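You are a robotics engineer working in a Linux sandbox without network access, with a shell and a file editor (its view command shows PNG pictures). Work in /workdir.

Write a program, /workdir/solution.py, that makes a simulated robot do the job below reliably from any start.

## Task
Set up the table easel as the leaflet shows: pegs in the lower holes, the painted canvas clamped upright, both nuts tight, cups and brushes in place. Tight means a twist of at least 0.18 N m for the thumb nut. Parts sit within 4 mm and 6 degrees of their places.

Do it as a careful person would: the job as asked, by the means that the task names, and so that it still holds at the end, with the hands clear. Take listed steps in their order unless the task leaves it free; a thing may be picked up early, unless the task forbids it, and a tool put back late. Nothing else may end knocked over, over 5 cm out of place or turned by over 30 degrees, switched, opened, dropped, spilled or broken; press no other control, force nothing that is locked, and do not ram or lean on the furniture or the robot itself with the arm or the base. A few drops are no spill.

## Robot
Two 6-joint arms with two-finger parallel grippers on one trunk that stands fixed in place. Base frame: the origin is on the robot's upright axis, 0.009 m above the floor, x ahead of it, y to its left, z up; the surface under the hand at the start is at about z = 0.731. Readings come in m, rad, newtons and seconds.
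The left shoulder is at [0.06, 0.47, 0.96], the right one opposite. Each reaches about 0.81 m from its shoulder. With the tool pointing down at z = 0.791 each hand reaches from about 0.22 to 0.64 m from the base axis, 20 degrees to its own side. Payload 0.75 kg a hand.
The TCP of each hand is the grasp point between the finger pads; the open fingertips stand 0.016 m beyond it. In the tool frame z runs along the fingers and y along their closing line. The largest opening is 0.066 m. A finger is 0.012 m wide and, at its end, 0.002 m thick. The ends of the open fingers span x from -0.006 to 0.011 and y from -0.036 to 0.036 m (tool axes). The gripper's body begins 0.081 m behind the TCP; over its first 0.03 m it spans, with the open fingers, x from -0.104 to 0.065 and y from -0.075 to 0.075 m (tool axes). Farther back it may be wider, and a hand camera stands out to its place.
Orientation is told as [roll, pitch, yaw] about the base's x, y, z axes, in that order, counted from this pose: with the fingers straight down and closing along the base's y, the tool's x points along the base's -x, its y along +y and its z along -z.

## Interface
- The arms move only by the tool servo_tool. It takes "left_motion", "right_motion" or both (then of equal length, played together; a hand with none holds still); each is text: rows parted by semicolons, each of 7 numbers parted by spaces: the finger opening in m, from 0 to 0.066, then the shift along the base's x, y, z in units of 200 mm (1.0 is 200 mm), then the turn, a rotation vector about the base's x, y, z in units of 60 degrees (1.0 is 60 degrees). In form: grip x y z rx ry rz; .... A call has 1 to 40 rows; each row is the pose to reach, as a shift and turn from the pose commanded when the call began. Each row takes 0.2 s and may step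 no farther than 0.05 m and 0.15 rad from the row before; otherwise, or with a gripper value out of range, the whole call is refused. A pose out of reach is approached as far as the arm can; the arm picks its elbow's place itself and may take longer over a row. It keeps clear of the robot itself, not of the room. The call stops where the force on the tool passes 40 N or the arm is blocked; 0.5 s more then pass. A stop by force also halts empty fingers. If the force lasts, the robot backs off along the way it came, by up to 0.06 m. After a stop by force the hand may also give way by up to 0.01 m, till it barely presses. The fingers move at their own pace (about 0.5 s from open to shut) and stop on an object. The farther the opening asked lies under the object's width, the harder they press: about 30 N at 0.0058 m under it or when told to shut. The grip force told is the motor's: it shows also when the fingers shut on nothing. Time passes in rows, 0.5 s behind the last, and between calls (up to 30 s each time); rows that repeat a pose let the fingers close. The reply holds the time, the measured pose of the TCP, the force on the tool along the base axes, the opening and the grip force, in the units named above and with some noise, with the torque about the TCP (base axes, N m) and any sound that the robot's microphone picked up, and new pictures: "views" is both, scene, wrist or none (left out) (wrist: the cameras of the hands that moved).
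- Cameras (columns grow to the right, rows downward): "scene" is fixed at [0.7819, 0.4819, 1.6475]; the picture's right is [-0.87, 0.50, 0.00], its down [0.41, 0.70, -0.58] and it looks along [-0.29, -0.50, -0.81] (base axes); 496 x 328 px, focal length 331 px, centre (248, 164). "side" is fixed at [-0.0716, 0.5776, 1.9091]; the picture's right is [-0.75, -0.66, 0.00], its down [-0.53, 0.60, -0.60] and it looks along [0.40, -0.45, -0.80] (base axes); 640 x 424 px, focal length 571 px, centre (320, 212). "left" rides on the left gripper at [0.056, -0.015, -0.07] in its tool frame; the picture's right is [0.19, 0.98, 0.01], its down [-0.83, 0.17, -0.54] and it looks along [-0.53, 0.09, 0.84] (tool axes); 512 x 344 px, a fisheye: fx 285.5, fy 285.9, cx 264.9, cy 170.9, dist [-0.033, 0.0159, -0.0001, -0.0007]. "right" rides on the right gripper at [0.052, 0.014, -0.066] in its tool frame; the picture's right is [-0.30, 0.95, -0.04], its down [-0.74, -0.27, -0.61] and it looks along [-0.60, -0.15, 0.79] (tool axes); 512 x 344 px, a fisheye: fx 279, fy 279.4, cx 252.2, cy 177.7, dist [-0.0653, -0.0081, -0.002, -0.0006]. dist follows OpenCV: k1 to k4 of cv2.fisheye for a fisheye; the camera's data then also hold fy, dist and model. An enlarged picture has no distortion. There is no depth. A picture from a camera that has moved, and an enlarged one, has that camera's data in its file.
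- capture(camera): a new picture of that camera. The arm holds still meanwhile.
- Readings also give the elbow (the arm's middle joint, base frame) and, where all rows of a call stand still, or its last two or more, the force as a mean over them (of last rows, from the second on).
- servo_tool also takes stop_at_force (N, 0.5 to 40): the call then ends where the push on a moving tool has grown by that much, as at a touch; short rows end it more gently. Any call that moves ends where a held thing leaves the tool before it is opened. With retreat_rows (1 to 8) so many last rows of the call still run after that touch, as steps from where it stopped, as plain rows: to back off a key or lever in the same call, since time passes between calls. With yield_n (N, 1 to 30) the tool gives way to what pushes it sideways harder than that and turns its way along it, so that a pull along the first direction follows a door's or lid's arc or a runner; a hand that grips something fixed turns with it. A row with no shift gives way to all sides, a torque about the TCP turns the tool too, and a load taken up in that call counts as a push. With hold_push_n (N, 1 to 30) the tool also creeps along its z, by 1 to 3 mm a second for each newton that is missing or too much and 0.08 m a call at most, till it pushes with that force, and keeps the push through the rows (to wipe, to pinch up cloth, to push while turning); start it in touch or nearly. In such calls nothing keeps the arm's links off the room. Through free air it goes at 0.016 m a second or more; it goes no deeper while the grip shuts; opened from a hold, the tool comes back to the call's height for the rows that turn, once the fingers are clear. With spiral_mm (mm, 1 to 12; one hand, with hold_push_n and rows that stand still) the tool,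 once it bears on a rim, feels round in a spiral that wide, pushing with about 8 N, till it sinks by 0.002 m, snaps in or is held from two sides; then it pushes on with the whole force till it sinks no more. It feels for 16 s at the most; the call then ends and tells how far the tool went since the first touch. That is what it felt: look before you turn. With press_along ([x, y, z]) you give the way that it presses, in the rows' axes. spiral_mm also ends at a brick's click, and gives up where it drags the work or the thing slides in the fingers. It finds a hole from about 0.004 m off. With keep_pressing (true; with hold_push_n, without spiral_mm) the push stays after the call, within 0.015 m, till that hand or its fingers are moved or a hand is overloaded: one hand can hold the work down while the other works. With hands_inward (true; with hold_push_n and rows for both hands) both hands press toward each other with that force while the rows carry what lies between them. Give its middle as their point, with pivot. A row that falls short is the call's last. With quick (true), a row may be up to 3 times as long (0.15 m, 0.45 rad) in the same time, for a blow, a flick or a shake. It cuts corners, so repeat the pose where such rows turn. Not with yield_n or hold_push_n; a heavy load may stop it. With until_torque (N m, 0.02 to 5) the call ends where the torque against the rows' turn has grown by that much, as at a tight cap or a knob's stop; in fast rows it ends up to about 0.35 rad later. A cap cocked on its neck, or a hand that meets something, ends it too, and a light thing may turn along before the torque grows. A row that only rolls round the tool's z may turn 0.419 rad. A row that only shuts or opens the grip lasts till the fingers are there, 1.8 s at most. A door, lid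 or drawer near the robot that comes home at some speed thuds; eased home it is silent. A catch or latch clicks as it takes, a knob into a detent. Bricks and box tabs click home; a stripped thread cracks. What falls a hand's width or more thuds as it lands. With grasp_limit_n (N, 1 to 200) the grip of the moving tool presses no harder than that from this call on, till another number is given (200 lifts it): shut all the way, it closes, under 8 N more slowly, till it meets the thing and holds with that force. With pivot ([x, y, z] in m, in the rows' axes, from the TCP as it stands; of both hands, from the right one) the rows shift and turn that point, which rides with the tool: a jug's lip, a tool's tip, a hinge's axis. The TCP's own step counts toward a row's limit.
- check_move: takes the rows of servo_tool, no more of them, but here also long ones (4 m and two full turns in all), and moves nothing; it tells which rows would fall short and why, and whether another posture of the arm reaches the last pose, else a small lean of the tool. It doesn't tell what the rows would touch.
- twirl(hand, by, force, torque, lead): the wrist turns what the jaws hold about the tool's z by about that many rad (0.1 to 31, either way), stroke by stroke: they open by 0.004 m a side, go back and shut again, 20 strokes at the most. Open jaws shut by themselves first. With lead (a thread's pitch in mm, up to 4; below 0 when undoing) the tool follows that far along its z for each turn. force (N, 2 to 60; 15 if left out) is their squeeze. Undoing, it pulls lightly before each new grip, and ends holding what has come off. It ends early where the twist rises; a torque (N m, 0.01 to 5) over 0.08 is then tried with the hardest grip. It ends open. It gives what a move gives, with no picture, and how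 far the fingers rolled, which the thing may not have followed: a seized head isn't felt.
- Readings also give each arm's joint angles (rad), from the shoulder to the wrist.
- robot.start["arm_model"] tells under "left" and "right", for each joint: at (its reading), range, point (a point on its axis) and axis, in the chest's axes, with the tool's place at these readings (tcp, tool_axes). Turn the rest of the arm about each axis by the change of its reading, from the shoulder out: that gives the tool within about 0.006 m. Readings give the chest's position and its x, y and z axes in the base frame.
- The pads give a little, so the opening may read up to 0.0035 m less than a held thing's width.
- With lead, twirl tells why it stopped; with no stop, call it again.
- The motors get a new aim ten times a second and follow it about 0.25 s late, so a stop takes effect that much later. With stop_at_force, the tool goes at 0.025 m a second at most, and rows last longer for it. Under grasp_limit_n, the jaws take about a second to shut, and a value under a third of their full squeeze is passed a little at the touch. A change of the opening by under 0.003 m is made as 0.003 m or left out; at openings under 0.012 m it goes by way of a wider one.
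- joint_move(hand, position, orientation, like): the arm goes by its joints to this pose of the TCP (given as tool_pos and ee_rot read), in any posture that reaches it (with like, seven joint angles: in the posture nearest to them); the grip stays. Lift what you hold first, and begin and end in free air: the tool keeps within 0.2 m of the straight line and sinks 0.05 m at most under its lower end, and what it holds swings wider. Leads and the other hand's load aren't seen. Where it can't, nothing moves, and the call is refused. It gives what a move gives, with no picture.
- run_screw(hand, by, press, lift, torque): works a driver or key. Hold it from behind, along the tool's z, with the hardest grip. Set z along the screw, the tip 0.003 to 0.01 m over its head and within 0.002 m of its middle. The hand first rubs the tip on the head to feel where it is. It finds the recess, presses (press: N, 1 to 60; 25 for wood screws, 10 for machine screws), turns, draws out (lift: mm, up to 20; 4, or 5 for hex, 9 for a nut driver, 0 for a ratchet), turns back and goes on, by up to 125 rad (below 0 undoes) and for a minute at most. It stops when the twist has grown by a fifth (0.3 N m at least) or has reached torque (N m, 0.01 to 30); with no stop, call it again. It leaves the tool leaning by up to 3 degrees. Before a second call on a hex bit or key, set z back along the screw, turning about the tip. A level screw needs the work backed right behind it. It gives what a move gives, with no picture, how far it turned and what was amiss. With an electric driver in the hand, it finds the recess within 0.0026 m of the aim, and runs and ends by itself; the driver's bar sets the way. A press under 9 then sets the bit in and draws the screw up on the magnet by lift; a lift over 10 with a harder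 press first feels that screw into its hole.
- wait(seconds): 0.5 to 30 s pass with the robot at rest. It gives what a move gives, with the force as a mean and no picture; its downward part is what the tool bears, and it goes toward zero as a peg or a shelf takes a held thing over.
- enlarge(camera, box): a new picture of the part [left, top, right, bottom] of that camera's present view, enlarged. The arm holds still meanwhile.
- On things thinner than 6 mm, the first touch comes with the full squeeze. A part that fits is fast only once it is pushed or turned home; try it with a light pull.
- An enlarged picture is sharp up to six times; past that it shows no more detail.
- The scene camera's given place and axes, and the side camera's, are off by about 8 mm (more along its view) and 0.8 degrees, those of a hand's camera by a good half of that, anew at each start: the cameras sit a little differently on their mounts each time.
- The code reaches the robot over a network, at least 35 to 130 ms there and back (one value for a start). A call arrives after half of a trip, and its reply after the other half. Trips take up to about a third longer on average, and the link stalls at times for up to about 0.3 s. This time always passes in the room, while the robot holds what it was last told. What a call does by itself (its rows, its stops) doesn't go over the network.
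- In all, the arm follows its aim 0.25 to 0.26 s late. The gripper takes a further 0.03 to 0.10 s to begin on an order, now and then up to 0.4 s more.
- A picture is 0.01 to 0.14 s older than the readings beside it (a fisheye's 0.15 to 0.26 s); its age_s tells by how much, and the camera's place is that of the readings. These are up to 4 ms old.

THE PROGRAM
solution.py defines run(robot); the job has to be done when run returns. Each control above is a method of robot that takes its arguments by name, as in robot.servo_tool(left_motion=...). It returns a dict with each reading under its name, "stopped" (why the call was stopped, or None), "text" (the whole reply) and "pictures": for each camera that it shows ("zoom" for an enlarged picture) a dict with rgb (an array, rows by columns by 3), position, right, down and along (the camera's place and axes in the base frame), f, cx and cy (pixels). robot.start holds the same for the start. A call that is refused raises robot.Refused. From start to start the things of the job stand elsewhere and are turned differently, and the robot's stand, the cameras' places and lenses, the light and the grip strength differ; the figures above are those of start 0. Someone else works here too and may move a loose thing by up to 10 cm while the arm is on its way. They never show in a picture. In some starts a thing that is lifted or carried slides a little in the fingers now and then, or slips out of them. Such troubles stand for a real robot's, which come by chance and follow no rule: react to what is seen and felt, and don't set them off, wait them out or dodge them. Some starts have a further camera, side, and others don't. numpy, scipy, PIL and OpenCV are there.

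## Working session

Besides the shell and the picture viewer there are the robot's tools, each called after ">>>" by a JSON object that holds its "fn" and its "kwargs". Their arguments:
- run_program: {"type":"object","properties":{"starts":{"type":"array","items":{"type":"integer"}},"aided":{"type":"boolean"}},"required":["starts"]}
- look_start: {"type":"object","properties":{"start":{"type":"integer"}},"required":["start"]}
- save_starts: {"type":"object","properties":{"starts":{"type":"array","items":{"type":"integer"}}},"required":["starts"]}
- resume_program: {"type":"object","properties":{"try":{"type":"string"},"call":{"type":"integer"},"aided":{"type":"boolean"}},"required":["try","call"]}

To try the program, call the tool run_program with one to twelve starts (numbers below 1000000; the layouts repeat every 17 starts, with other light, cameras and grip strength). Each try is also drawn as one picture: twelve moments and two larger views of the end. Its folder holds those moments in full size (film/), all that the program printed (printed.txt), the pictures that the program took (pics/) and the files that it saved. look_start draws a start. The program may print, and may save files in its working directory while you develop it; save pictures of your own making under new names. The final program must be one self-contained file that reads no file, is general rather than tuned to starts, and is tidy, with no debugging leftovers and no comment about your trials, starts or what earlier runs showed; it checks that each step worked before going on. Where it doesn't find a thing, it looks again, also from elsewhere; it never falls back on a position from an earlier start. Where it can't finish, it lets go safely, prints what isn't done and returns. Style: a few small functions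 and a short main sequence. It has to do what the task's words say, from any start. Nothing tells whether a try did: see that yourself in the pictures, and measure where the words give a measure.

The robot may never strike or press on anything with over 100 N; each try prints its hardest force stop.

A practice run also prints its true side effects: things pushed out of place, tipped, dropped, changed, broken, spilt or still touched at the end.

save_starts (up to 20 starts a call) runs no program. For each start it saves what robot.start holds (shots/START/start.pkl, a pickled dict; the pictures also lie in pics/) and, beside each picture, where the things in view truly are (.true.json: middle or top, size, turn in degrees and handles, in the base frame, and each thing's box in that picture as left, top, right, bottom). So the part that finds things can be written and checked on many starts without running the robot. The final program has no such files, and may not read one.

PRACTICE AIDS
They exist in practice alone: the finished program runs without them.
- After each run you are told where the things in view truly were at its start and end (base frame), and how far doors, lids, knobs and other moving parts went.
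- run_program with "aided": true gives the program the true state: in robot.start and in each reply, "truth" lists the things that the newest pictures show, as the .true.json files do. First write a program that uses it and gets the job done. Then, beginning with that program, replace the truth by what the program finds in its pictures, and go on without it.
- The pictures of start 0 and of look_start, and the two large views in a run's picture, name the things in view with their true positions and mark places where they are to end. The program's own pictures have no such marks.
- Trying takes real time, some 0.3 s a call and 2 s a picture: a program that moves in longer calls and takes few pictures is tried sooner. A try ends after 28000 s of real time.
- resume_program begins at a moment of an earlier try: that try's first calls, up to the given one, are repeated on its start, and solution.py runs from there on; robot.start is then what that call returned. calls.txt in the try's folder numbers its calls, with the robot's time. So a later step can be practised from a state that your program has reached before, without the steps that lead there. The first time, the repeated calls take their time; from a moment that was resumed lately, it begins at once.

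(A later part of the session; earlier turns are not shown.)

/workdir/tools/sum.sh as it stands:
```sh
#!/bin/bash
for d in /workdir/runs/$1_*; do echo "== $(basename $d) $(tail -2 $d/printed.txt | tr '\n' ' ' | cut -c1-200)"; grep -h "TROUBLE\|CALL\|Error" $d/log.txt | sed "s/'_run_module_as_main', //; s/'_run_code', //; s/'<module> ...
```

>>> {"fn": "run_program", "kwargs": {"starts": [9,11,12,14,16,7,1,5]}}

```text
start 9: the program ran to its end; ended at 2699 s after 1494 calls; force stops 0; side effects: none; picture: runs/045_start9/film.png
truly, at the start (base frame, m): easel base middle [0.399, 0.024, 0.767], turned -77.0 degrees; easel upright middle [0.561, 0.131, 0.854], turned 110.0 degrees; rest peg middle [0.304, -0.015, 0.753], turned -107.0 degrees; easel upright middle [0.593, -0.009, 0.854], turned 91.0 degrees; rest peg middle [0.311, -0.134, 0.753], turned -20.0 degrees; cross rail middle [0.336, 0.283, 0.743], turned -87.0 degrees; picture ledge middle [0.4, 0.285, 0.747], turned 99.0 degrees; top clamp middle [0.493, 0.308, 0.746], turned -91.0 degrees; head rail middle [0.592, 0.231, 0.742], turned -65.0 degrees; painted canvas middle [0.609, -0.244, 0.786], turned 91.0 degrees; dipper cup middle [0.304, -0.097, 0.755], turned -127.0 degrees; dipper cup middle [0.543, -0.347, 0.755], turned -154.0 degrees; blue stencil brush middle [0.511, -0.312, 0.797], turned -157.0 degrees; green stencil brush middle [0.514, -0.267, 0.792], turned -139.0 degrees; yellow stencil brush middle [0.508, -0.203, 0.787], turned 144.0 degrees; thumb nut middle [0.456, -0.161, 0.744], turned -68.0 degrees
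truly, at the end (base frame, m): easel base middle [0.399, 0.025, 0.767], turned -77.0 degrees; easel upright middle [0.401, 0.087, 0.877], turned 102.0 degrees; rest peg middle [0.37, 0.08, 0.815], turned -21.0 degrees; easel upright middle [0.428, -0.029, 0.877], turned 103.0 degrees; rest peg middle [0.397, -0.036, 0.815], turned 113.0 degrees; cross rail middle [0.402, 0.026, 0.802], turned -77.0 degrees; picture ledge middle [0.396, 0.024, 0.832], turned -77.0 degrees; top clamp middle [0.42, 0.03, 0.937], turned -77.0 degrees; head rail middle [0.434, 0.032, 0.975], turned -77.0 degrees; painted canvas middle [0.403, 0.025, 0.885], turned -77.0 degrees; dipper cup middle [0.338, 0.136, 0.763], turned -158.0 degrees; dipper cup middle [0.406, 0.152, 0.763], turned 60.0 degrees; blue stencil brush middle [0.472, -0.087, 0.805], turned -120.0 degrees; green stencil brush middle [0.427, -0.097, 0.8], turned -16.0 degrees; yellow stencil brush middle [0.382, -0.108, 0.795], turned -81.0 degrees; thumb nut middle [0.421, 0.092, 0.989], turned -89.0 degrees
fitted 16 [1494 t2699 cpu206] MB 467

start 11: the program ran to its end; ended at 2810 s after 1593 calls; force stops 0; side effects: none; picture: runs/045_start11/film.png
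truly, at the start (base frame, m): easel base middle [0.39, -0.057, 0.773], turned -87.0 degrees; easel upright middle [0.581, -0.012, 0.859], turned 78.0 degrees; rest peg middle [0.247, -0.331, 0.753], turned 107.0 degrees; easel upright middle [0.575, -0.155, 0.859], turned -90.0 degrees; rest peg middle [0.26, -0.363, 0.759], turned 64.0 degrees; cross rail middle [0.365, 0.249, 0.749], turned 73.0 degrees; picture ledge middle [0.648, 0.227, 0.752], turned -147.0 degrees; top clamp middle [0.509, 0.199, 0.752], turned -115.0 degrees; head rail middle [0.461, 0.221, 0.748], turned 64.0 degrees; painted canvas middle [0.56, -0.36, 0.792], turned 83.0 degrees; dipper cup middle [0.385, -0.245, 0.761], turned 139.0 degrees; dipper cup middle [0.498, -0.415, 0.761], turned -47.0 degrees; blue stencil brush middle [0.461, -0.348, 0.802], turned 18.0 degrees; green stencil brush middle [0.453, -0.413, 0.797], turned 41.0 degrees; yellow stencil brush middle [0.473, -0.259, 0.792], turned -147.0 degrees; thumb nut middle [0.403, -0.34, 0.749], turned 176.0 degrees
truly, at the end (base frame, m): easel base middle [0.388, -0.059, 0.773], turned -88.0 degrees; easel upright middle [0.402, 0.002, 0.882], turned 92.0 degrees; rest peg middle [0.387, -0.119, 0.825], turned 82.0 degrees; easel upright middle [0.407, -0.118, 0.882], turned -88.0 degrees; rest peg middle [0.371, 0.001, 0.821], turned -147.0 degrees; cross rail middle [0.391, -0.059, 0.808], turned 92.0 degrees; picture ledge middle [0.386, -0.059, 0.84], turned -87.0 degrees; top clamp middle [0.41, -0.058, 0.945], turned -88.0 degrees; head rail middle [0.424, -0.057, 0.981], turned 92.0 degrees; painted canvas middle [0.393, -0.058, 0.893], turned -88.0 degrees; dipper cup middle [0.349, 0.062, 0.769], turned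 74.0 degrees; dipper cup middle [0.419, 0.064, 0.769], turned 90.0 degrees; blue stencil brush middle [0.439, -0.183, 0.81], turned 157.0 degrees; green stencil brush middle [0.393, -0.185, 0.805], turned 93.0 degrees; yellow stencil brush middle [0.347, -0.186, 0.8], turned 17.0 degrees; thumb nut middle [0.427, -0.117, 0.994], turned -101.0 degrees
fitted 16 [1593 t2810 cpu209] MB 440

start 12: the program ran to its end; ended at 2432 s after 1361 calls; force stops 0; side effects: none; picture: runs/045_start12/film.png
truly, at the start (base frame, m): easel base middle [0.391, -0.045, 0.771], turned 107.0 degrees; easel upright middle [0.617, 0.047, 0.857], turned 92.0 degrees; rest peg middle [0.472, -0.289, 0.757], turned 6.0 degrees; easel upright middle [0.593, -0.11, 0.857], turned 88.0 degrees; rest peg middle [0.324, -0.233, 0.757], turned -167.0 degrees; cross rail middle [0.354, 0.242, 0.747], turned -100.0 degrees; picture ledge middle [0.44, 0.248, 0.75], turned -95.0 degrees; top clamp middle [0.552, 0.205, 0.75], turned 106.0 degrees; head rail middle [0.673, 0.262, 0.745], turned 23.0 degrees; painted canvas middle [0.622, -0.328, 0.79], turned 89.0 degrees; dipper cup middle [0.564, -0.297, 0.759], turned -42.0 degrees; dipper cup middle [0.594, -0.427, 0.759], turned -91.0 degrees; blue stencil brush middle [0.501, -0.319, 0.8], turned 25.0 degrees; green stencil brush middle [0.512, -0.283, 0.795], turned 172.0 degrees; yellow stencil brush middle [0.522, -0.413, 0.79], turned -123.0 degrees; thumb nut middle [0.308, -0.328, 0.743], turned -51.0 degrees
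truly, at the end (base frame, m): easel base middle [0.389, -0.046, 0.771], turned 107.0 degrees; easel upright middle [0.356, 0.007, 0.88], turned 107.0 degrees; rest peg middle [0.385, 0.016, 0.818], turned 82.0 degrees; easel upright middle [0.391, -0.108, 0.88], turned 107.0 degrees; rest peg middle [0.42, -0.098, 0.818], turned -75.0 degrees; cross rail middle [0.386, -0.046, 0.806], turned 107.0 degrees; picture ledge middle [0.391, -0.044, 0.836], turned 107.0 degrees; top clamp middle [0.368, -0.052, 0.94], turned 107.0 degrees; head rail middle [0.354, -0.057, 0.979], turned -73.0 degrees; painted canvas middle [0.385, -0.047, 0.889], turned 107.0 degrees; dipper cup middle [0.458, -0.152, 0.767], turned 83.0 degrees; dipper cup middle [0.391, -0.172, 0.767], turned 39.0 degrees; blue stencil brush middle [0.307, 0.061, 0.808], turned -28.0 degrees; green stencil brush middle [0.352, 0.075, 0.803], turned -107.0 degrees; yellow stencil brush middle [0.396, 0.088, 0.798], turned -113.0 degrees; thumb nut middle [0.371, -0.114, 0.992], turned 141.0 degrees
fitted 16 [1361 t2432 cpu200] MB 502

start 14: the program ran to its end; ended at 2293 s after 1286 calls; force stops 0; side effects: none; picture: runs/045_start14/film.png
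truly, at the start (base frame, m): easel base middle [0.423, -0.11, 0.786], turned 97.0 degrees; easel upright middle [0.552, 0.02, 0.873], turned 90.0 degrees; rest peg middle [0.271, -0.335, 0.772], turned -55.0 degrees; easel upright middle [0.552, -0.12, 0.873], turned 90.0 degrees; rest peg middle [0.283, -0.422, 0.772], turned 64.0 degrees; cross rail middle [0.327, 0.224, 0.762], turned 86.0 degrees; picture ledge middle [0.402, 0.194, 0.766], turned 91.0 degrees; top clamp middle [0.475, 0.216, 0.765], turned 98.0 degrees; head rail middle [0.581, 0.284, 0.761], turned -148.0 degrees; painted canvas middle [0.562, -0.355, 0.805], turned 90.0 degrees; dipper cup middle [0.296, -0.238, 0.774], turned 70.0 degrees; dipper cup middle [0.35, -0.536, 0.768], turned 12.0 degrees; blue stencil brush middle [0.442, -0.434, 0.816], turned -14.0 degrees; green stencil brush middle [0.484, -0.35, 0.811], turned 41.0 degrees; yellow stencil brush middle [0.462, -0.29, 0.806], turned 90.0 degrees; thumb nut middle [0.284, -0.154, 0.763], turned 24.0 degrees
truly, at the end (base frame, m): easel base middle [0.421, -0.11, 0.786], turned 96.0 degrees; easel upright middle [0.399, -0.053, 0.896], turned 96.0 degrees; rest peg middle [0.431, -0.17, 0.838], turned -118.0 degrees; easel upright middle [0.412, -0.171, 0.896], turned 97.0 degrees; rest peg middle [0.423, -0.049, 0.838], turned -86.0 degrees; cross rail middle [0.419, -0.111, 0.821], turned 96.0 degrees; picture ledge middle [0.422, -0.11, 0.855], turned 96.0 degrees; top clamp middle [0.4, -0.113, 0.96], turned 96.0 degrees; head rail middle [0.386, -0.114, 0.994], turned 96.0 degrees; painted canvas middle [0.418, -0.11, 0.908], turned 96.0 degrees; dipper cup middle [0.47, -0.228, 0.782], turned -72.0 degrees;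 dipper cup middle [0.4, -0.235, 0.782], turned -61.0 degrees; blue stencil brush middle [0.362, 0.01, 0.824], turned -99.0 degrees; green stencil brush middle [0.407, 0.015, 0.819], turned 76.0 degrees; yellow stencil brush middle [0.453, 0.02, 0.814], turned 68.0 degrees; thumb nut middle [0.391, -0.174, 1.008], turned 110.0 degrees
fitted 16 [1286 t2293 cpu180] MB 442

start 16: the program ran to its end; ended at 1851 s after 1027 calls; force stops 0; side effects: none; picture: runs/045_start16/film.png
truly, at the start (base frame, m): easel base middle [0.415, -0.043, 0.785], turned -84.0 degrees; easel upright middle [0.587, 0.071, 0.871], turned 70.0 degrees; rest peg middle [0.585, -0.305, 0.771], turned -160.0 degrees; easel upright middle [0.576, -0.097, 0.871], turned 83.0 degrees; rest peg middle [0.259, -0.335, 0.771], turned -52.0 degrees; cross rail middle [0.366, 0.22, 0.761], turned 65.0 degrees; picture ledge middle [0.45, 0.255, 0.764], turned 79.0 degrees; top clamp middle [0.549, 0.227, 0.764], turned 86.0 degrees; head rail middle [0.633, 0.242, 0.76], turned -117.0 degrees; painted canvas middle [0.556, -0.332, 0.804], turned 83.0 degrees; dipper cup middle [0.37, -0.247, 0.773], turned -118.0 degrees; dipper cup middle [0.501, -0.359, 0.773], turned -139.0 degrees; blue stencil brush middle [0.458, -0.356, 0.814], turned -180.0 degrees; green stencil brush middle [0.47, -0.3, 0.809], turned 129.0 degrees; yellow stencil brush middle [0.459, -0.231, 0.804], turned 109.0 degrees; thumb nut middle [0.296, -0.055, 0.761], turned -112.0 degrees
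truly, at the end (base frame, m): easel base middle [0.416, -0.043, 0.785], turned -84.0 degrees; easel upright middle [0.426, 0.019, 0.895], turned 96.0 degrees; rest peg middle [0.407, 0.017, 0.837], turned 85.0 degrees; easel upright middle [0.438, -0.101, 0.895], turned 96.0 degrees; rest peg middle [0.346, -0.261, 0.761], turned -135.0 degrees; cross rail middle [0.419, -0.043, 0.82], turned -84.0 degrees; picture ledge middle [0.45, 0.255, 0.764], turned 79.0 degrees; top clamp middle [0.549, 0.227, 0.764], turned 86.0 degrees; head rail middle [0.633, 0.242, 0.76], turned -117.0 degrees; painted canvas middle [0.349, -0.407, 0.804], turned 1.0 degrees; dipper cup middle [0.256, -0.326, 0.771], turned -102.0 degrees; dipper cup middle [0.501, -0.359, 0.773], turned -139.0 degrees; blue stencil brush middle [0.459, -0.356, 0.814], turned -180.0 degrees; green stencil brush middle [0.47, -0.3, 0.809], turned 129.0 degrees; yellow stencil brush middle [0.459, -0.231, 0.804], turned 109.0 degrees; thumb nut middle [0.296, -0.055, 0.761], turned -112.0 degrees
Stopped: no hand can get the peg to its place. Not done: peg, ledge, canvas, clamp, head rail, nut, nut, cup, cup, yellow brush, green brush, blue brush.
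fitted 4 [1027 t1851 cpu394] MB 460

start 7: the program ran to its end; ended at 2683 s after 1503 calls; force stops 0; side effects: none; picture: runs/045_start7/film.png
truly, at the start (base frame, m): easel base middle [0.373, -0.008, 0.771], turned -87.0 degrees; easel upright middle [0.572, 0.103, 0.858], turned 88.0 degrees; rest peg middle [0.594, -0.341, 0.757], turned -36.0 degrees; easel upright middle [0.567, -0.037, 0.858], turned 88.0 degrees; rest peg middle [0.334, -0.288, 0.757], turned -79.0 degrees; cross rail middle [0.31, 0.292, 0.747], turned 86.0 degrees; picture ledge middle [0.402, 0.28, 0.751], turned 83.0 degrees; top clamp middle [0.485, 0.259, 0.75], turned 93.0 degrees; head rail middle [0.575, 0.267, 0.746], turned 101.0 degrees; painted canvas middle [0.568, -0.272, 0.79], turned 88.0 degrees; dipper cup middle [0.262, -0.061, 0.757], turned -17.0 degrees; dipper cup middle [0.423, -0.391, 0.759], turned -89.0 degrees; blue stencil brush middle [0.453, -0.247, 0.801], turned -156.0 degrees; green stencil brush middle [0.47, -0.203, 0.796], turned 160.0 degrees; yellow stencil brush middle [0.465, -0.333, 0.791], turned 52.0 degrees; thumb nut middle [0.259, -0.396, 0.742], turned -125.0 degrees
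truly, at the end (base frame, m): easel base middle [0.368, -0.016, 0.771], turned -93.0 degrees; easel upright middle [0.386, 0.043, 0.881], turned 87.0 degrees; easel upright middle [0.381, -0.076, 0.881], turned 87.0 degrees; cross rail middle [0.37, -0.016, 0.806], turned 87.0 degrees; picture ledge middle [0.366, -0.016, 0.838], turned -92.0 degrees; top clamp middle [0.388, -0.017, 0.943], turned -92.0 degrees; head rail middle [0.403, -0.017, 0.979], turned 88.0 degrees; painted canvas middle [0.37, -0.014, 0.892], turned -92.0 degrees; dipper cup middle [0.338, 0.108, 0.767], turned 32.0 degrees; dipper cup middle [0.408, 0.105, 0.767], turned -34.0 degrees; blue stencil brush middle [0.408, -0.144, 0.809], turned -140.0 degrees; green stencil brush middle [0.362, -0.142, 0.804], turned -65.0 degrees; yellow stencil brush middle [0.316, -0.14, 0.799], turned 90.0 degrees; thumb nut middle [0.401, -0.077, 0.993], turned 46.0 degrees; thumb nut middle [0.407, 0.042, 0.993], turned -58.0 degrees
fitted 16 [1503 t2683 cpu209] MB 437

start 1: the program ran to its end; ended at 661 s after 329 calls; force stops 0; side effects: none; picture: runs/045_start1/film.png
truly, at the start (base frame, m): easel base middle [0.466, -0.111, 0.777], turned -100.0 degrees; easel upright middle [0.633, -0.015, 0.864], turned 88.0 degrees; rest peg middle [0.344, -0.102, 0.763], turned -111.0 degrees; easel upright middle [0.627, -0.155, 0.864], turned 88.0 degrees; rest peg middle [0.488, -0.358, 0.763], turned -129.0 degrees; cross rail middle [0.379, 0.175, 0.753], turned 88.0 degrees; picture ledge middle [0.453, 0.174, 0.757], turned 76.0 degrees; top clamp middle [0.574, 0.167, 0.756], turned 91.0 degrees; head rail middle [0.647, 0.174, 0.752], turned -78.0 degrees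; painted canvas middle [0.628, -0.39, 0.796], turned 88.0 degrees; dipper cup middle [0.441, -0.288, 0.765], turned 114.0 degrees; dipper cup middle [0.396, -0.554, 0.759], turned 34.0 degrees; blue stencil brush middle [0.531, -0.43, 0.807], turned 90.0 degrees; green stencil brush middle [0.531, -0.321, 0.802], turned 120.0 degrees; yellow stencil brush middle [0.504, -0.392, 0.797], turned -60.0 degrees; thumb nut middle [0.389, -0.398, 0.754], turned 12.0 degrees
truly, at the end (base frame, m): easel base middle [0.466, -0.163, 0.777], turned -101.0 degrees; easel upright middle [0.674, -0.165, 0.753], turned 8.0 degrees; rest peg middle [0.384, -0.14, 0.763], turned -50.0 degrees; easel upright middle [0.662, -0.323, 0.758], turned -59.0 degrees; rest peg middle [0.548, -0.42, 0.753], turned -106.0 degrees; cross rail middle [0.384, 0.125, 0.753], turned 87.0 degrees; picture ledge middle [0.458, 0.122, 0.757], turned 74.0 degrees; top clamp middle [0.579, 0.113, 0.756], turned 90.0 degrees; head rail middle [0.652, 0.119, 0.752], turned -79.0 degrees; painted canvas middle [0.623, -0.445, 0.796], turned 87.0 degrees; dipper cup middle [0.439, -0.34, 0.765], turned 113.0 degrees; dipper cup middle [0.395, -0.574, 0.759], turned 29.0 degrees; blue stencil brush middle [0.55, -0.46, 0.753], turned -67.0 degrees; green stencil brush middle [0.527, -0.375, 0.802], turned 120.0 degrees; yellow stencil brush middle [0.444, -0.429, 0.752], turned -105.0 degrees; thumb nut middle [0.384, -0.448, 0.754], turned 11.0 degrees
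Stopped: no hand can get the upright to its place. Not done: upright, upright, cross rail, peg, peg, ledge, canvas, clamp, head rail, nut, nut, cup, cup, yellow brush, green brush, blue brush.
fitted 0 [329 t660 cpu174] MB 440

start 5: the program ran to its end; ended at 2646 s after 1458 calls; force stops 0; side effects: none; picture: runs/045_start5/film.png
truly, at the start (base frame, m): easel base middle [0.369, -0.055, 0.774], turned -95.0 degrees; easel upright middle [0.558, 0.025, 0.86], turned 85.0 degrees; rest peg middle [0.463, -0.303, 0.76], turned -159.0 degrees; easel upright middle [0.546, -0.115, 0.86], turned 85.0 degrees; rest peg middle [0.577, -0.359, 0.754], turned -66.0 degrees; cross rail middle [0.297, 0.244, 0.75], turned 85.0 degrees; picture ledge middle [0.41, 0.234, 0.753], turned 88.0 degrees; top clamp middle [0.492, 0.226, 0.753], turned 81.0 degrees; head rail middle [0.582, 0.149, 0.749], turned 56.0 degrees; painted canvas middle [0.537, -0.35, 0.793], turned 85.0 degrees; dipper cup middle [0.327, -0.25, 0.762], turned 24.0 degrees; dipper cup middle [0.362, -0.452, 0.762], turned 143.0 degrees; blue stencil brush middle [0.41, -0.4, 0.803], turned 41.0 degrees; green stencil brush middle [0.433, -0.367, 0.798], turned 142.0 degrees; yellow stencil brush middle [0.443, -0.277, 0.793], turned 68.0 degrees; thumb nut middle [0.259, -0.349, 0.75], turned 21.0 degrees
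truly, at the end (base frame, m): easel base middle [0.368, -0.053, 0.774], turned -95.0 degrees; easel upright middle [0.389, 0.005, 0.883], turned 84.0 degrees; rest peg middle [0.36, -0.113, 0.826], turned 86.0 degrees; easel upright middle [0.379, -0.114, 0.883], turned 84.0 degrees; rest peg middle [0.358, 0.009, 0.822], turned 61.0 degrees; cross rail middle [0.371, -0.053, 0.809], turned 85.0 degrees; picture ledge middle [0.366, -0.052, 0.841], turned -94.0 degrees; top clamp middle [0.389, -0.054, 0.946], turned -94.0 degrees; head rail middle [0.403, -0.057, 0.982], turned -95.0 degrees; painted canvas middle [0.373, -0.052, 0.894], turned -94.0 degrees; dipper cup middle [0.344, 0.072, 0.77], turned 49.0 degrees; dipper cup middle [0.414, 0.066, 0.77], turned -59.0 degrees; blue stencil brush middle [0.403, -0.182, 0.811], turned -174.0 degrees; green stencil brush middle [0.358, -0.178, 0.806], turned -36.0 degrees; yellow stencil brush middle [0.312, -0.175, 0.801], turned -120.0 degrees; thumb nut middle [0.399, -0.116, 0.996], turned 132.0 degrees
fitted 16 [1458 t2646 cpu311] MB 458
```

```bash
cd /workdir && ls && wc -l src/* && tools/sum.sh 045 170 14 2>&1 | head -200
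```

```text
pics
runs
shots
solution.py
src
start0
tmp
tools
  253 src/a_geometry.py
  102 src/b_parts.py
  247 src/c_arm.py
  237 src/d_vision.py
  162 src/e_plan.py
  195 src/ee_grips.py
  296 src/f_bench.py
  154 src/g_search.py
  261 src/h_skills.py
   86 src/i_nuts.py
   54 src/j_main.py
 2047 total
== 045_start1 Stopped: no hand can get the upright to its place. Not done: upright, upright, cross rail, peg, peg, ledge, canvas, clamp, head rail, nut, nut, cup, cup, yellow brush, green brush, blue brush. fitted 
CALL 155 servo_tool [stops so far: 1, stopped in row 6 (right hand): the arm was blocked; the commanded pose is now the measured one]
  TROUBLE [155 t318 cpu85] (the right arm found no free way,) [set_down, line_up, go]
CALL 161 servo_tool [stops so far: 2, stopped in row 4 (right hand): the arm was blocked; the commanded pose is now the measured one]
  TROUBLE [161 t330 cpu87] (the right arm found no free way,) [set_down, line_up, go]
  TROUBLE [174 t352 cpu91] (the upright has gone,) [fetch, locate]
  TROUBLE [291 t577 cpu153] (no hand can get the upright to its place,) [fetch, make_room]
  TROUBLE [297 t587 cpu156] (no hand can get the upright to its place,) [fetch, make_room]
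  TROUBLE [303 t601 cpu160] (no hand can get the upright to its place,) [fetch, make_room]
  TROUBLE [309 t613 cpu163] (no hand can get the upright to its place,) [fetch, make_room]
  TROUBLE [315 t626 cpu167] (no hand can get the upright to its place,) [fetch, make_room]
  TROUBLE [321 t638 cpu170] (no hand can get the upright to its place,) [fetch, make_room]
  TROUBLE [327 t652 cpu174] (no hand can get the upright to its place,) [fetch, make_room]
== 045_start11 fitted 16 [1593 t2810 cpu209] MB 440 
  TROUBLE [214 t413 cpu84] (the upright is not where it should be,) [fetch, take, update]
  TROUBLE [262 t485 cpu87] (the upright sticks,) [set_down, run]
  TROUBLE [300 t540 cpu92] (the upright sticks,) [set_down, run]
  TROUBLE [419 t718 cpu104] (the peg has gone,) [fetch, locate]
  TROUBLE [769 t1292 cpu149] (the head rail is not where it should be,) [fetch, take, update]
  TROUBLE [781 t1311 cpu151] (the head rail has gone,) [fetch, locate]
CALL 867 servo_tool [stopped in row 5 (right hand): the held thing left the tool; the commanded pose is now the measured one]
  TROUBLE [867 t1443 cpu158] (the nut has slipped from the fingers,) [fetch, take, check_hold]
  TROUBLE [1389 t2480 cpu191] (the cup sticks,) [set_down, run]
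== 045_start12 fitted 16 [1361 t2432 cpu200] MB 502 
== 045_start14 fitted 16 [1286 t2293 cpu180] MB 442 
  TROUBLE [431 t722 cpu103] (the ledge has gone,) [fetch, locate]
CALL 659 servo_tool [heard: thud, stopped in row 12 (left hand): the held thing left the tool; the commanded pose is now the measured one]
  TROUBLE [659 t1090 cpu132] (the left arm found no free way,) [set_down, line_up, go]
== 045_start16 Stopped: no hand can get the peg to its place. Not done: peg, ledge, canvas, clamp, head rail, nut, nut, cup, cup, yellow brush, green brush, blue brush. fitted 4 [1027 t1851 cpu394] MB 460 
  TROUBLE [201 t383 cpu89] (the upright sticks,) [set_down, run]
  TROUBLE [229 t422 cpu90] (the upright sticks,) [set_down, run]
  TROUBLE [304 t533 cpu98] (the upright is not where it should be,) [set_down, line_up, update]
CALL 518 servo_tool [heard: thud, stopped in row 12 (right hand): the held thing left the tool; the commanded pose is now the measured one]
  TROUBLE [518 t881 cpu133] (the right arm found no free way,) [set_down, line_up, go]
  TROUBLE [884 t1538 cpu273] ("the peg wont sit right in the hand",) [fetch]
CALL 960 servo_tool [stopped in row 2 (right hand): the held thing left the tool; the commanded pose is now the measured one]
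  TROUBLE [983 t1717 cpu320] (the cup has gone,) [fetch, make_room, locate]
  TROUBLE [989 t1726 cpu330] (no hand can get the peg to its place,) [fetch, make_room]
  TROUBLE [995 t1744 cpu341] (no hand can get the peg to its place,) [fetch, make_room]
  TROUBLE [1001 t1761 cpu351] (no hand can get the peg to its place,) [fetch, make_room]
  TROUBLE [1008 t1782 cpu362] (no hand can get the peg to its place,) [fetch, make_room]
  TROUBLE [1014 t1801 cpu372] (no hand can get the peg to its place,) [fetch, make_room]
  TROUBLE [1020 t1819 cpu383] (no hand can get the peg to its place,) [fetch, make_room]
== 045_start5 fitted 16 [1458 t2646 cpu311] MB 458 
  TROUBLE [324 t588 cpu119] (the peg is not where it should be,) [fetch, take, update]
  TROUBLE [434 t790 cpu153] (the peg is not where it should be,) [fetch, take, update]
  TROUBLE [445 t838 cpu177] (the peg is not where it should be,) [fetch, take, update]
  TROUBLE [455 t876 cpu199] (the peg is not where it should be,) [fetch, take, update]
  TROUBLE [1359 t2506 cpu300] (the green brush sticks,) [set_down, run]
== 045_start7 fitted 16 [1503 t2683 cpu209] MB 437 
CALL 1073 servo_tool [stopped in row 15 (right hand): the held thing left the tool; the commanded pose is now the measured one]
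== 045_start9 fitted 16 [1494 t2699 cpu206] MB 467 
  TROUBLE [179 t353 cpu80] (the upright sticks,) [set_down, run]
  TROUBLE [414 t717 cpu104] (the peg sticks,) [set_down, run]
  TROUBLE [464 t796 cpu108] (the peg is not where it should be,) [fetch, take, update]
  TROUBLE [1275 t2342 cpu188] (the cup does not sit right,) [confirm]
```

```bash
cd /workdir && cat src/a_geometry.py src/b_parts.py
```

```text
import contextlib
import functools

import cv2
import numpy as np
from scipy.linalg import block_diag
from scipy.optimize import least_squares
from scipy.spatial.distance import cdist
from scipy.spatial.transform import Rotation

MM = 0.001
DEG = np.pi / 180
X, Y, Z = np.eye(3)


# ---------------------------------------------------------------- poses

def turn(vector):
    """Rotation matrix of a rotation vector."""
    return cv2.Rodrigues(np.asarray(vector, float))[0]


def turn_of(matrix):
    """Rotation vector of a rotation matrix."""
    return Rotation.from_matrix(matrix[:3, :3]).as_rotvec()


def pose(place=(0, 0, 0), axes=None):
    result = np.eye(4)
    result[:3, 3] = place
    if axes is not None:
        result[:3, :3] = axes
    return result


def flat_pose(x, y, z, yaw=0.0):
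    return pose((x, y, z), turn(Z * yaw))


def inverse(p):
    return pose(-p[:3, :3].T @ p[:3, 3], p[:3, :3].T)


def carry(p, points):
    """Points given in the frame p, told in the frame that p is given in."""
    return np.asarray(points, float) @ p[:3, :3].T + p[:3, 3]


def shifted(p, shift):
    return pose(p[:3, 3] + shift, p[:3, :3])


def nudged(p, twist, about=None):
    """p turned by twist[3:] about a point (its origin if none), then shifted by twist[:3]."""
    about = p[:3, 3] if about is None else about
    r = turn(twist[3:])
    return pose(r @ (p[:3, 3] - about) + about + twist[:3], r @ p[:3, :3])


def squared(p):
    """p without the skew that rounding leaves in its axes."""
    return pose(p[:3, 3], turn(turn_of(p)))


def twist_to(start, end):
    return np.r_[end[:3, 3] - start[:3, 3], turn_of(end[:3, :3] @ start[:3, :3].T)]


def yaw_of(p):
    return np.arctan2(p[1, 0], p[0, 0])


def roll_pitch_yaw(axes):
    rest = turn(-Z * yaw_of(axes)) @ axes
    return np.arctan2([-rest[1, 2], -rest[2, 0], axes[1, 0]], [rest[1, 1], rest[0, 0], axes[0, 0]]).tolist()


def norm(v):
    return np.linalg.norm(v, axis=-1)


def unit(v):
    v = np.asarray(v, float)
    return v / (norm(v)[..., None] + 1e-12)


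def wrapped(angle, period=2 * np.pi):
    return (angle + period / 2) % period - period / 2


# ---------------------------------------------------------------- shapes

class Shape:
    """A part as a camera sees it (points on its edges) and as boxes that fill it. Built in mm."""

    def __init__(self):
        self.rows = np.zeros((0, 17))   # point, tangent, two face normals, radius, dark side, weight
        self.boxes = []                 # middle and half sizes of boxes that hold it
        self.cores = []                 # the same of boxes that it fills
        self.spots = np.zeros((0, 3))   # where it has a telling colour
        self.blunt = 0.4 * MM           # how far its edges may seem to lie from these
        self.tint = None                # how that colour departs from the mat's

    def edge(self, a, b, face, other=None, dark=(0, 0, 0), radius=0.0, gap=3.0):
        a, b = np.array(a, float), np.array(b, float)
        count = max(1, int(round(norm(b - a) / gap)))
        points = a + (b - a) * ((np.arange(count) + 0.5) / count)[:, None]
        rest = np.r_[unit(b - a), face, face if other is None else other, radius * MM, dark, 6 / (count + 5)]
        self.rows = np.vstack([self.rows, np.c_[points * MM, np.tile(rest, (count, 1))]])
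        return self

    def solid(self, low, high, filled=1):
        low, high = np.array([low, high], float) * MM
        self.boxes.append((pose((low + high) / 2), (high - low) / 2))
        self.cores.append((pose((low + high) / 2), (high - low) / 2 * filled))
        return self

    def join(self, other, at):
        rows = other.rows.copy()
        rows[:, :3] = carry(at, rows[:, :3])
        for column in (3, 6, 9, 13):
            rows[:, column:column + 3] = rows[:, column:column + 3] @ at[:3, :3].T
        self.rows = np.vstack([self.rows, rows])
        self.boxes += [(at @ middle, half) for middle, half in other.boxes]
        self.cores += [(at @ middle, half) for middle, half in other.cores]
        self.spots, self.tint = carry(at, other.spots), other.tint
        return self

    def coloured(self, tint, radii, *heights):
        angles = np.arange(6) * 60 * DEG
        self.spots = np.array([(*np.multiply(radii, (np.cos(a), np.sin(a))), z) for a in angles for z in heights]) * MM
        self.tint = tint
        return self

    def prism(self, section, x0, x1, gap=4.0):
        """Edges of a bar along x whose section runs counter-clockwise in (y, z)."""
        corners = np.c_[np.zeros(len(section)), section]
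        ahead = np.roll(corners, -1, 0)
        faces = np.cross(unit(ahead - corners), X)
        for a, b, face, before in zip(corners, ahead, faces, np.roll(faces, 1, 0)):
            self.edge(a + X * x0, a + X * x1, face, before, gap=gap * 1.5)
            self.edge(a + X * x0, b + X * x0, face, -X, gap=gap / 2)
            self.edge(a + X * x1, b + X * x1, face, X, gap=gap / 2)
        return self

    def block(self, low, high, gap=4.0):
        (x0, y0, z0), (x1, y1, z1) = low, high
        return self.prism([(y0, z0), (y1, z0), (y1, z1), (y0, z1)], x0, x1, gap).solid(low, high)

    def slot(self, x, y, z, length, width, dark=True):
        """A rectangle in a level face: the rim of a hole, unless it isn't dark inside."""
        corners = np.array([(-1, -1, 0), (1, -1, 0), (1, 1, 0), (-1, 1, 0)]) * (length / 2, width / 2, 0)
        for a, b in zip(corners, np.roll(corners, -1, 0)):
            self.edge(a + (x, y, z), b + (x, y, z), Z, dark=-unit(a + b) * dark, gap=1.5)
        return self

    def ring(self, centre, radius, face=Z, wall=False, dark=False, count=20):
        """A circle in a face: the rim of a hole, or with wall that of a cylinder's end."""
        u = unit(np.cross(face, (0.3, 0.5, 0.8)))
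        v = np.cross(face, u)
        for angle in np.arange(count) * 2 * np.pi / count:
            out = u * np.cos(angle) + v * np.sin(angle)
            point, tangent = np.array(centre) + out * radius, np.cross(face, out) * 0.1
            self.edge(point - tangent, point + tangent, face, out if wall else face, -out * dark)
        return self

    def rod(self, z0, z1, radius, gap=2.0):
        """A cylinder along z, with both its flanks."""
        for side in (radius, -radius):
            self.edge((0, 0, z0 + 1.5), (0, 0, z1 - 1.5), Z, radius=side, gap=gap)
        return self.solid((-radius, -radius, z0), (radius, radius, z1), (0.7, 0.7, 1))

    def outline(self, eye):
        """Edge points that face an eye (in the part's frame): point, tangent, dark side, weight."""
        point, tangent, face, other, radius, dark, weight = np.split(self.rows, [3, 6, 9, 12, 13, 16], 1)
        sight = unit(eye - point)
        point = point + radius * unit(np.cross(tangent, sight))
        less, more = np.sort([(face * sight).sum(1), (other * sight).sum(1)], 0)
        keep = ((less > 0.15) | (less * more < 0) | (radius[:, 0] != 0)) & (norm(np.cross(tangent, sight)) > 0.2)
        return point[keep], tangent[keep], dark[keep], weight[keep, 0]

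    def hides(self, eye, points, grow=-0.3 * MM):
        """Which points (in the part's frame) lie behind the part, seen from the eye."""
        hidden = np.zeros(len(points), bool)
        for middle, half in self.cores:
            start = carry(inverse(middle), eye)
            sight = (points - eye) @ middle[:3, :3] + 1e-12
            a, b = (-half - grow - start) / sight, (half + grow - start) / sight
            enter, leave = np.minimum(a, b).max(1), np.maximum(a, b).min(1)
            hidden |= (enter < leave) & (enter < 1) & (leave > 0)
        return hidden


# ---------------------------------------------------------------- pictures

class View:
    """A picture, its lens and the pose of its camera."""

    def __init__(self, picture):
        self.rgb = np.ascontiguousarray(picture["rgb"])
        u, _, v = np.linalg.svd(np.array([picture["right"], picture["down"], picture["along"]]).T)
        self.pose = pose(picture["position"], u @ v)
        self.focus = np.array([picture["f"], picture.get("fy", picture["f"])])
        self.centre = np.array([picture["cx"], picture["cy"]]) - 0.5
        self.dist = np.array(picture["dist"]) if picture.get("model") == "fisheye" else None
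        self.size = np.array(self.rgb.shape[1::-1])
        self.free = np.ones(self.rgb.shape[:2], np.uint8)
        self.cast = np.zeros(2)                             # the mat's colour in this picture
        self.doubt = np.diag([0.25, 0.25, 4]) * MM ** 2     # of the camera's place, in its own axes

    def bend(self, angle):
        return angle * (1 + np.polyval(np.r_[self.dist[::-1], 0], angle ** 2))

    def pixels(self, points):
        local = (np.asarray(points) - self.pose[:3, 3]) @ self.pose[:3, :3]
        if self.dist is None:
            flat = local[..., :2] / np.maximum(local[..., 2:], 1e-6)
        else:
            off = norm(local[..., :2]) + 1e-12
            angle = np.arctan2(off, local[..., 2])
            flat = local[..., :2] * (np.where(angle < 1.2, self.bend(angle), 9) / off)[..., None]
        return flat * self.focus + self.centre

    def rays(self, pixels):
        flat = (np.asarray(pixels, float) - self.centre) / self.focus
        off = norm(flat) + 1e-12
        if self.dist is None:
            angle = np.arctan(off)
        else:
            table = np.linspace(0, 1.3, 600)
            angle = np.interp(off, self.bend(table), table)
        local = np.concatenate([flat * (np.sin(angle) / off)[..., None], np.cos(angle)[..., None]], -1)
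        return local @ self.pose[:3, :3].T

    def blurred(self, sigma):
        return blur(self, round(3 * np.log2(max(sigma / 0.7, 1))))

    def shows(self, pixels):
        return sample(self.free, pixels, cv2.INTER_NEAREST, cv2.BORDER_CONSTANT) > 0


@functools.lru_cache(24)
def blur(view, grade):
    return cv2.GaussianBlur(np.float32(view.rgb), (0, 0), 0.7 * 2 ** (grade / 3))


def sample(image, pixels, how=cv2.INTER_LINEAR, border=cv2.BORDER_REPLICATE):
    """The image's values at an array of (column, row) places."""
    flat = np.clip(pixels, -1e4, 1e4).reshape(-1, 2).astype(np.float32)
    count = len(flat)
    grid = np.resize(flat, (count // 1024 + 1, 1024, 2)) if count else np.zeros((1, 1, 2), np.float32)
    values = cv2.remap(image, grid, None, how, borderMode=border)
    return values.reshape((-1,) + image.shape[2:])[:count].reshape(pixels.shape[:-1] + image.shape[2:])


# ---------------------------------------------------------------- the kit (mm)
# A part's frame: x along the easel toward its brush end, y toward its back, z up from the part's foot.

FEET, PLATE, SOCKET_FLOOR, SOCKET_HEIGHT = 1.3, 20.2, 2.6, 38
SOCKETS = [pose(np.array([x, -5.6, PLATE]) * MM, turn(-X * 10 * DEG)) for x in (-60, 60)]
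CUP_PLACES = [(-122, -35), (-122, 35)]
BRUSH_PLACES = {"yellow brush": (126, -46), "green brush": (126, 0), "blue brush": (126, 46)}
CUP_DEPTH, BRUSH_DEPTH = 13, 14
PEG_HOLES, SHOULDER, STUD_TIP = (59, 99), 212.2, 235


def base_shape():
    shape = Shape().block((-148, -75, 0), (148, 75, PLATE), gap=5)
    socket = Shape().prism([(-16.8, -3), (16.8, 3), (16.8, SOCKET_HEIGHT), (-16.8, SOCKET_HEIGHT)], -18.85, 18.85, 3)
    socket.solid((-18.85, -16.8, 0), (18.85, 16.8, SOCKET_HEIGHT)).slot(0, 0, SOCKET_HEIGHT, 18.2, 14.1)
    for place in SOCKETS:
        shape.join(socket, place)
    for place in CUP_PLACES:
        shape.ring((*place, PLATE), 17.0, dark=True, count=40)
    for place in BRUSH_PLACES.values():
        shape.ring((*place, PLATE), 5.9, dark=True)
    return shape


def upright_shape():
    shape = Shape().block((-8.9, -6.9, 2), (8.9, 6.9, 204.5), 3).rod(SHOULDER, STUD_TIP, 3, gap=1.5)
    shape.solid((-6.6, -4.5, 204.5), (6.6, 4.5, SHOULDER))
    shape.slot(0, 0, SHOULDER, 13.2, 9, dark=False).ring((0, 0, STUD_TIP), 2, wall=True, count=10)
    for height in PEG_HOLES:
        for side in (1, -1):
            shape.ring((0, 6.9 * side, height), 2.9, Y * side, dark=True)
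    return shape


def rail_shape(section, solids, holes_at, top):
    shape = Shape().prism(section, -87.8, 87.8, 3)
    for y0, y1, z0, z1 in solids:
        shape.solid((-87.8, y0, z0), (87.8, y1, z1))
    return shape.slot(-60, holes_at, top, 19.6, 15.6).slot(60, holes_at, top, 19.6, 15.6)


def head_rail_shape():
    shape = Shape().block((-77.9, -10.9, 0), (77.9, 10.9, 11.9), 3)
    return shape.ring((-60, 0, 11.9), 4.45, dark=True).ring((60, 0, 11.9), 4.45, dark=True)


def peg_shape():
    shape = Shape().rod(0, 16, 3, gap=1).rod(16, 34, 7, gap=1).coloured((0.55, 0.02), 3, 21, 28)
    return shape.ring((0, 0, 0), 2.5, -Z, True, count=10).ring((0, 0, 16), 7, -Z, True).ring((0, 0, 34), 5.5, Z, True)


def nut_shape():
    corners = [(13.5 * np.cos(angle), 13.5 * np.sin(angle)) for angle in np.arange(12) * 30 * DEG]
    shape = Shape().join(Shape().prism(corners, 4, 15, 4), pose(axes=turn(-Y * 90 * DEG)))
    shape.coloured((0.08, 0.45), 8, 14)
    return shape.ring((0, 0, 15), 3.3, dark=True).solid((-13.3, -13.3, 0), (13.3, 13.3, 15), (0.7, 0.7, 1))


def cup_shape():
    shape = Shape().rod(0, 38, 16.8).ring((0, 0, 0.7), 16.3, -Z, True, count=40)
    shape.ring((0, 0, 1.3), 15.7, count=40).blunt = 0.8 * MM
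    shape.cores = [(flat_pose(0, 0, 19 * MM, angle) @ pose(X * 15.9 * MM), np.array([0.5, 4.5, 19]) * MM)
                   for angle in np.arange(12) * 30 * DEG]
    return shape.ring((0, 0, 38), 17.4, Z, True, count=40).coloured((-0.15, -0.23), 9, 35)


def brush_shape(height, radius, tint):
    shape = Shape().rod(0, height - 36, 6).rod(height - 29, height - 13, radius).ring((0, 0, 0.5), 5.5, -Z, True)
    shape.ring((0, 0, height - 36), 6, -Z, True).ring((0, 0, height), radius + 0.6, Z, True)
    shape.coloured(tint, 1, *range(21, height - 36, 14))
    return shape.solid((-radius, -radius, height - 36), (radius, radius, height), (0.7, 0.7, 1))


def mat_shape():
    """The project board with the holders that are fixed on it: x away from the robot, z up from its face."""
    shape = Shape().block((-170, -400, -6), (170, 400, 0), 8)
    for x, ys, depth, width in ((125, (100, -40), 30, 34), (35, (-210, -275, -340), 28, 28),
                                (-135, (-200, -255), 22, 22), (135, (-275,), 28, 166)):
        for y in ys:
            shape.block((x - depth / 2, y - width / 2, 0), (x + depth / 2, y + width / 2, 12), 10)
    return shape


BASE, MAT = base_shape(), mat_shape()
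SHAPES = {
    "upright": upright_shape(),
    "cross rail": rail_shape([(-14, 0), (14, 0), (14, 13.9), (-14, 13.9)], [(-14, 14, 0, 13.9)], 0, 13.9),
    "ledge": rail_shape([(-24, 0), (24, 0), (24, 13.9), (-14, 13.9), (-14, 20.8), (-24, 20.8)],
                        [(-24, 24, 0, 13.9), (-24, -14, 0, 20.8)], 10, 13.9),
    "clamp": rail_shape([(-22.4, 0), (-16.4, 0), (-16.4, 6), (16.5, 6), (16.5, 0), (22.4, 0), (22.4, 19.9), (-22.4, 19.9)],
                        [(-22.4, 22.4, 6, 19.9), (-22.4, -16.4, 0, 8), (16.5, 22.4, 0, 8)], 6.5, 19.9),
    "head rail": head_rail_shape(),
    "peg": peg_shape(),
    "canvas": Shape().block((-74.8, -6, 0), (74.8, 6, 100), 3).coloured((-0.12, -0.17), (60, 0), 98),
    "nut": nut_shape(),
    "cup": cup_shape(),
    "yellow brush": brush_shape(101, 5, (0.14, 0.55)),
    "green brush": brush_shape(111, 6.5, (-0.5, 0.25)),
    "blue brush": brush_shape(121, 8, (-0.36, -0.52)),
}
```

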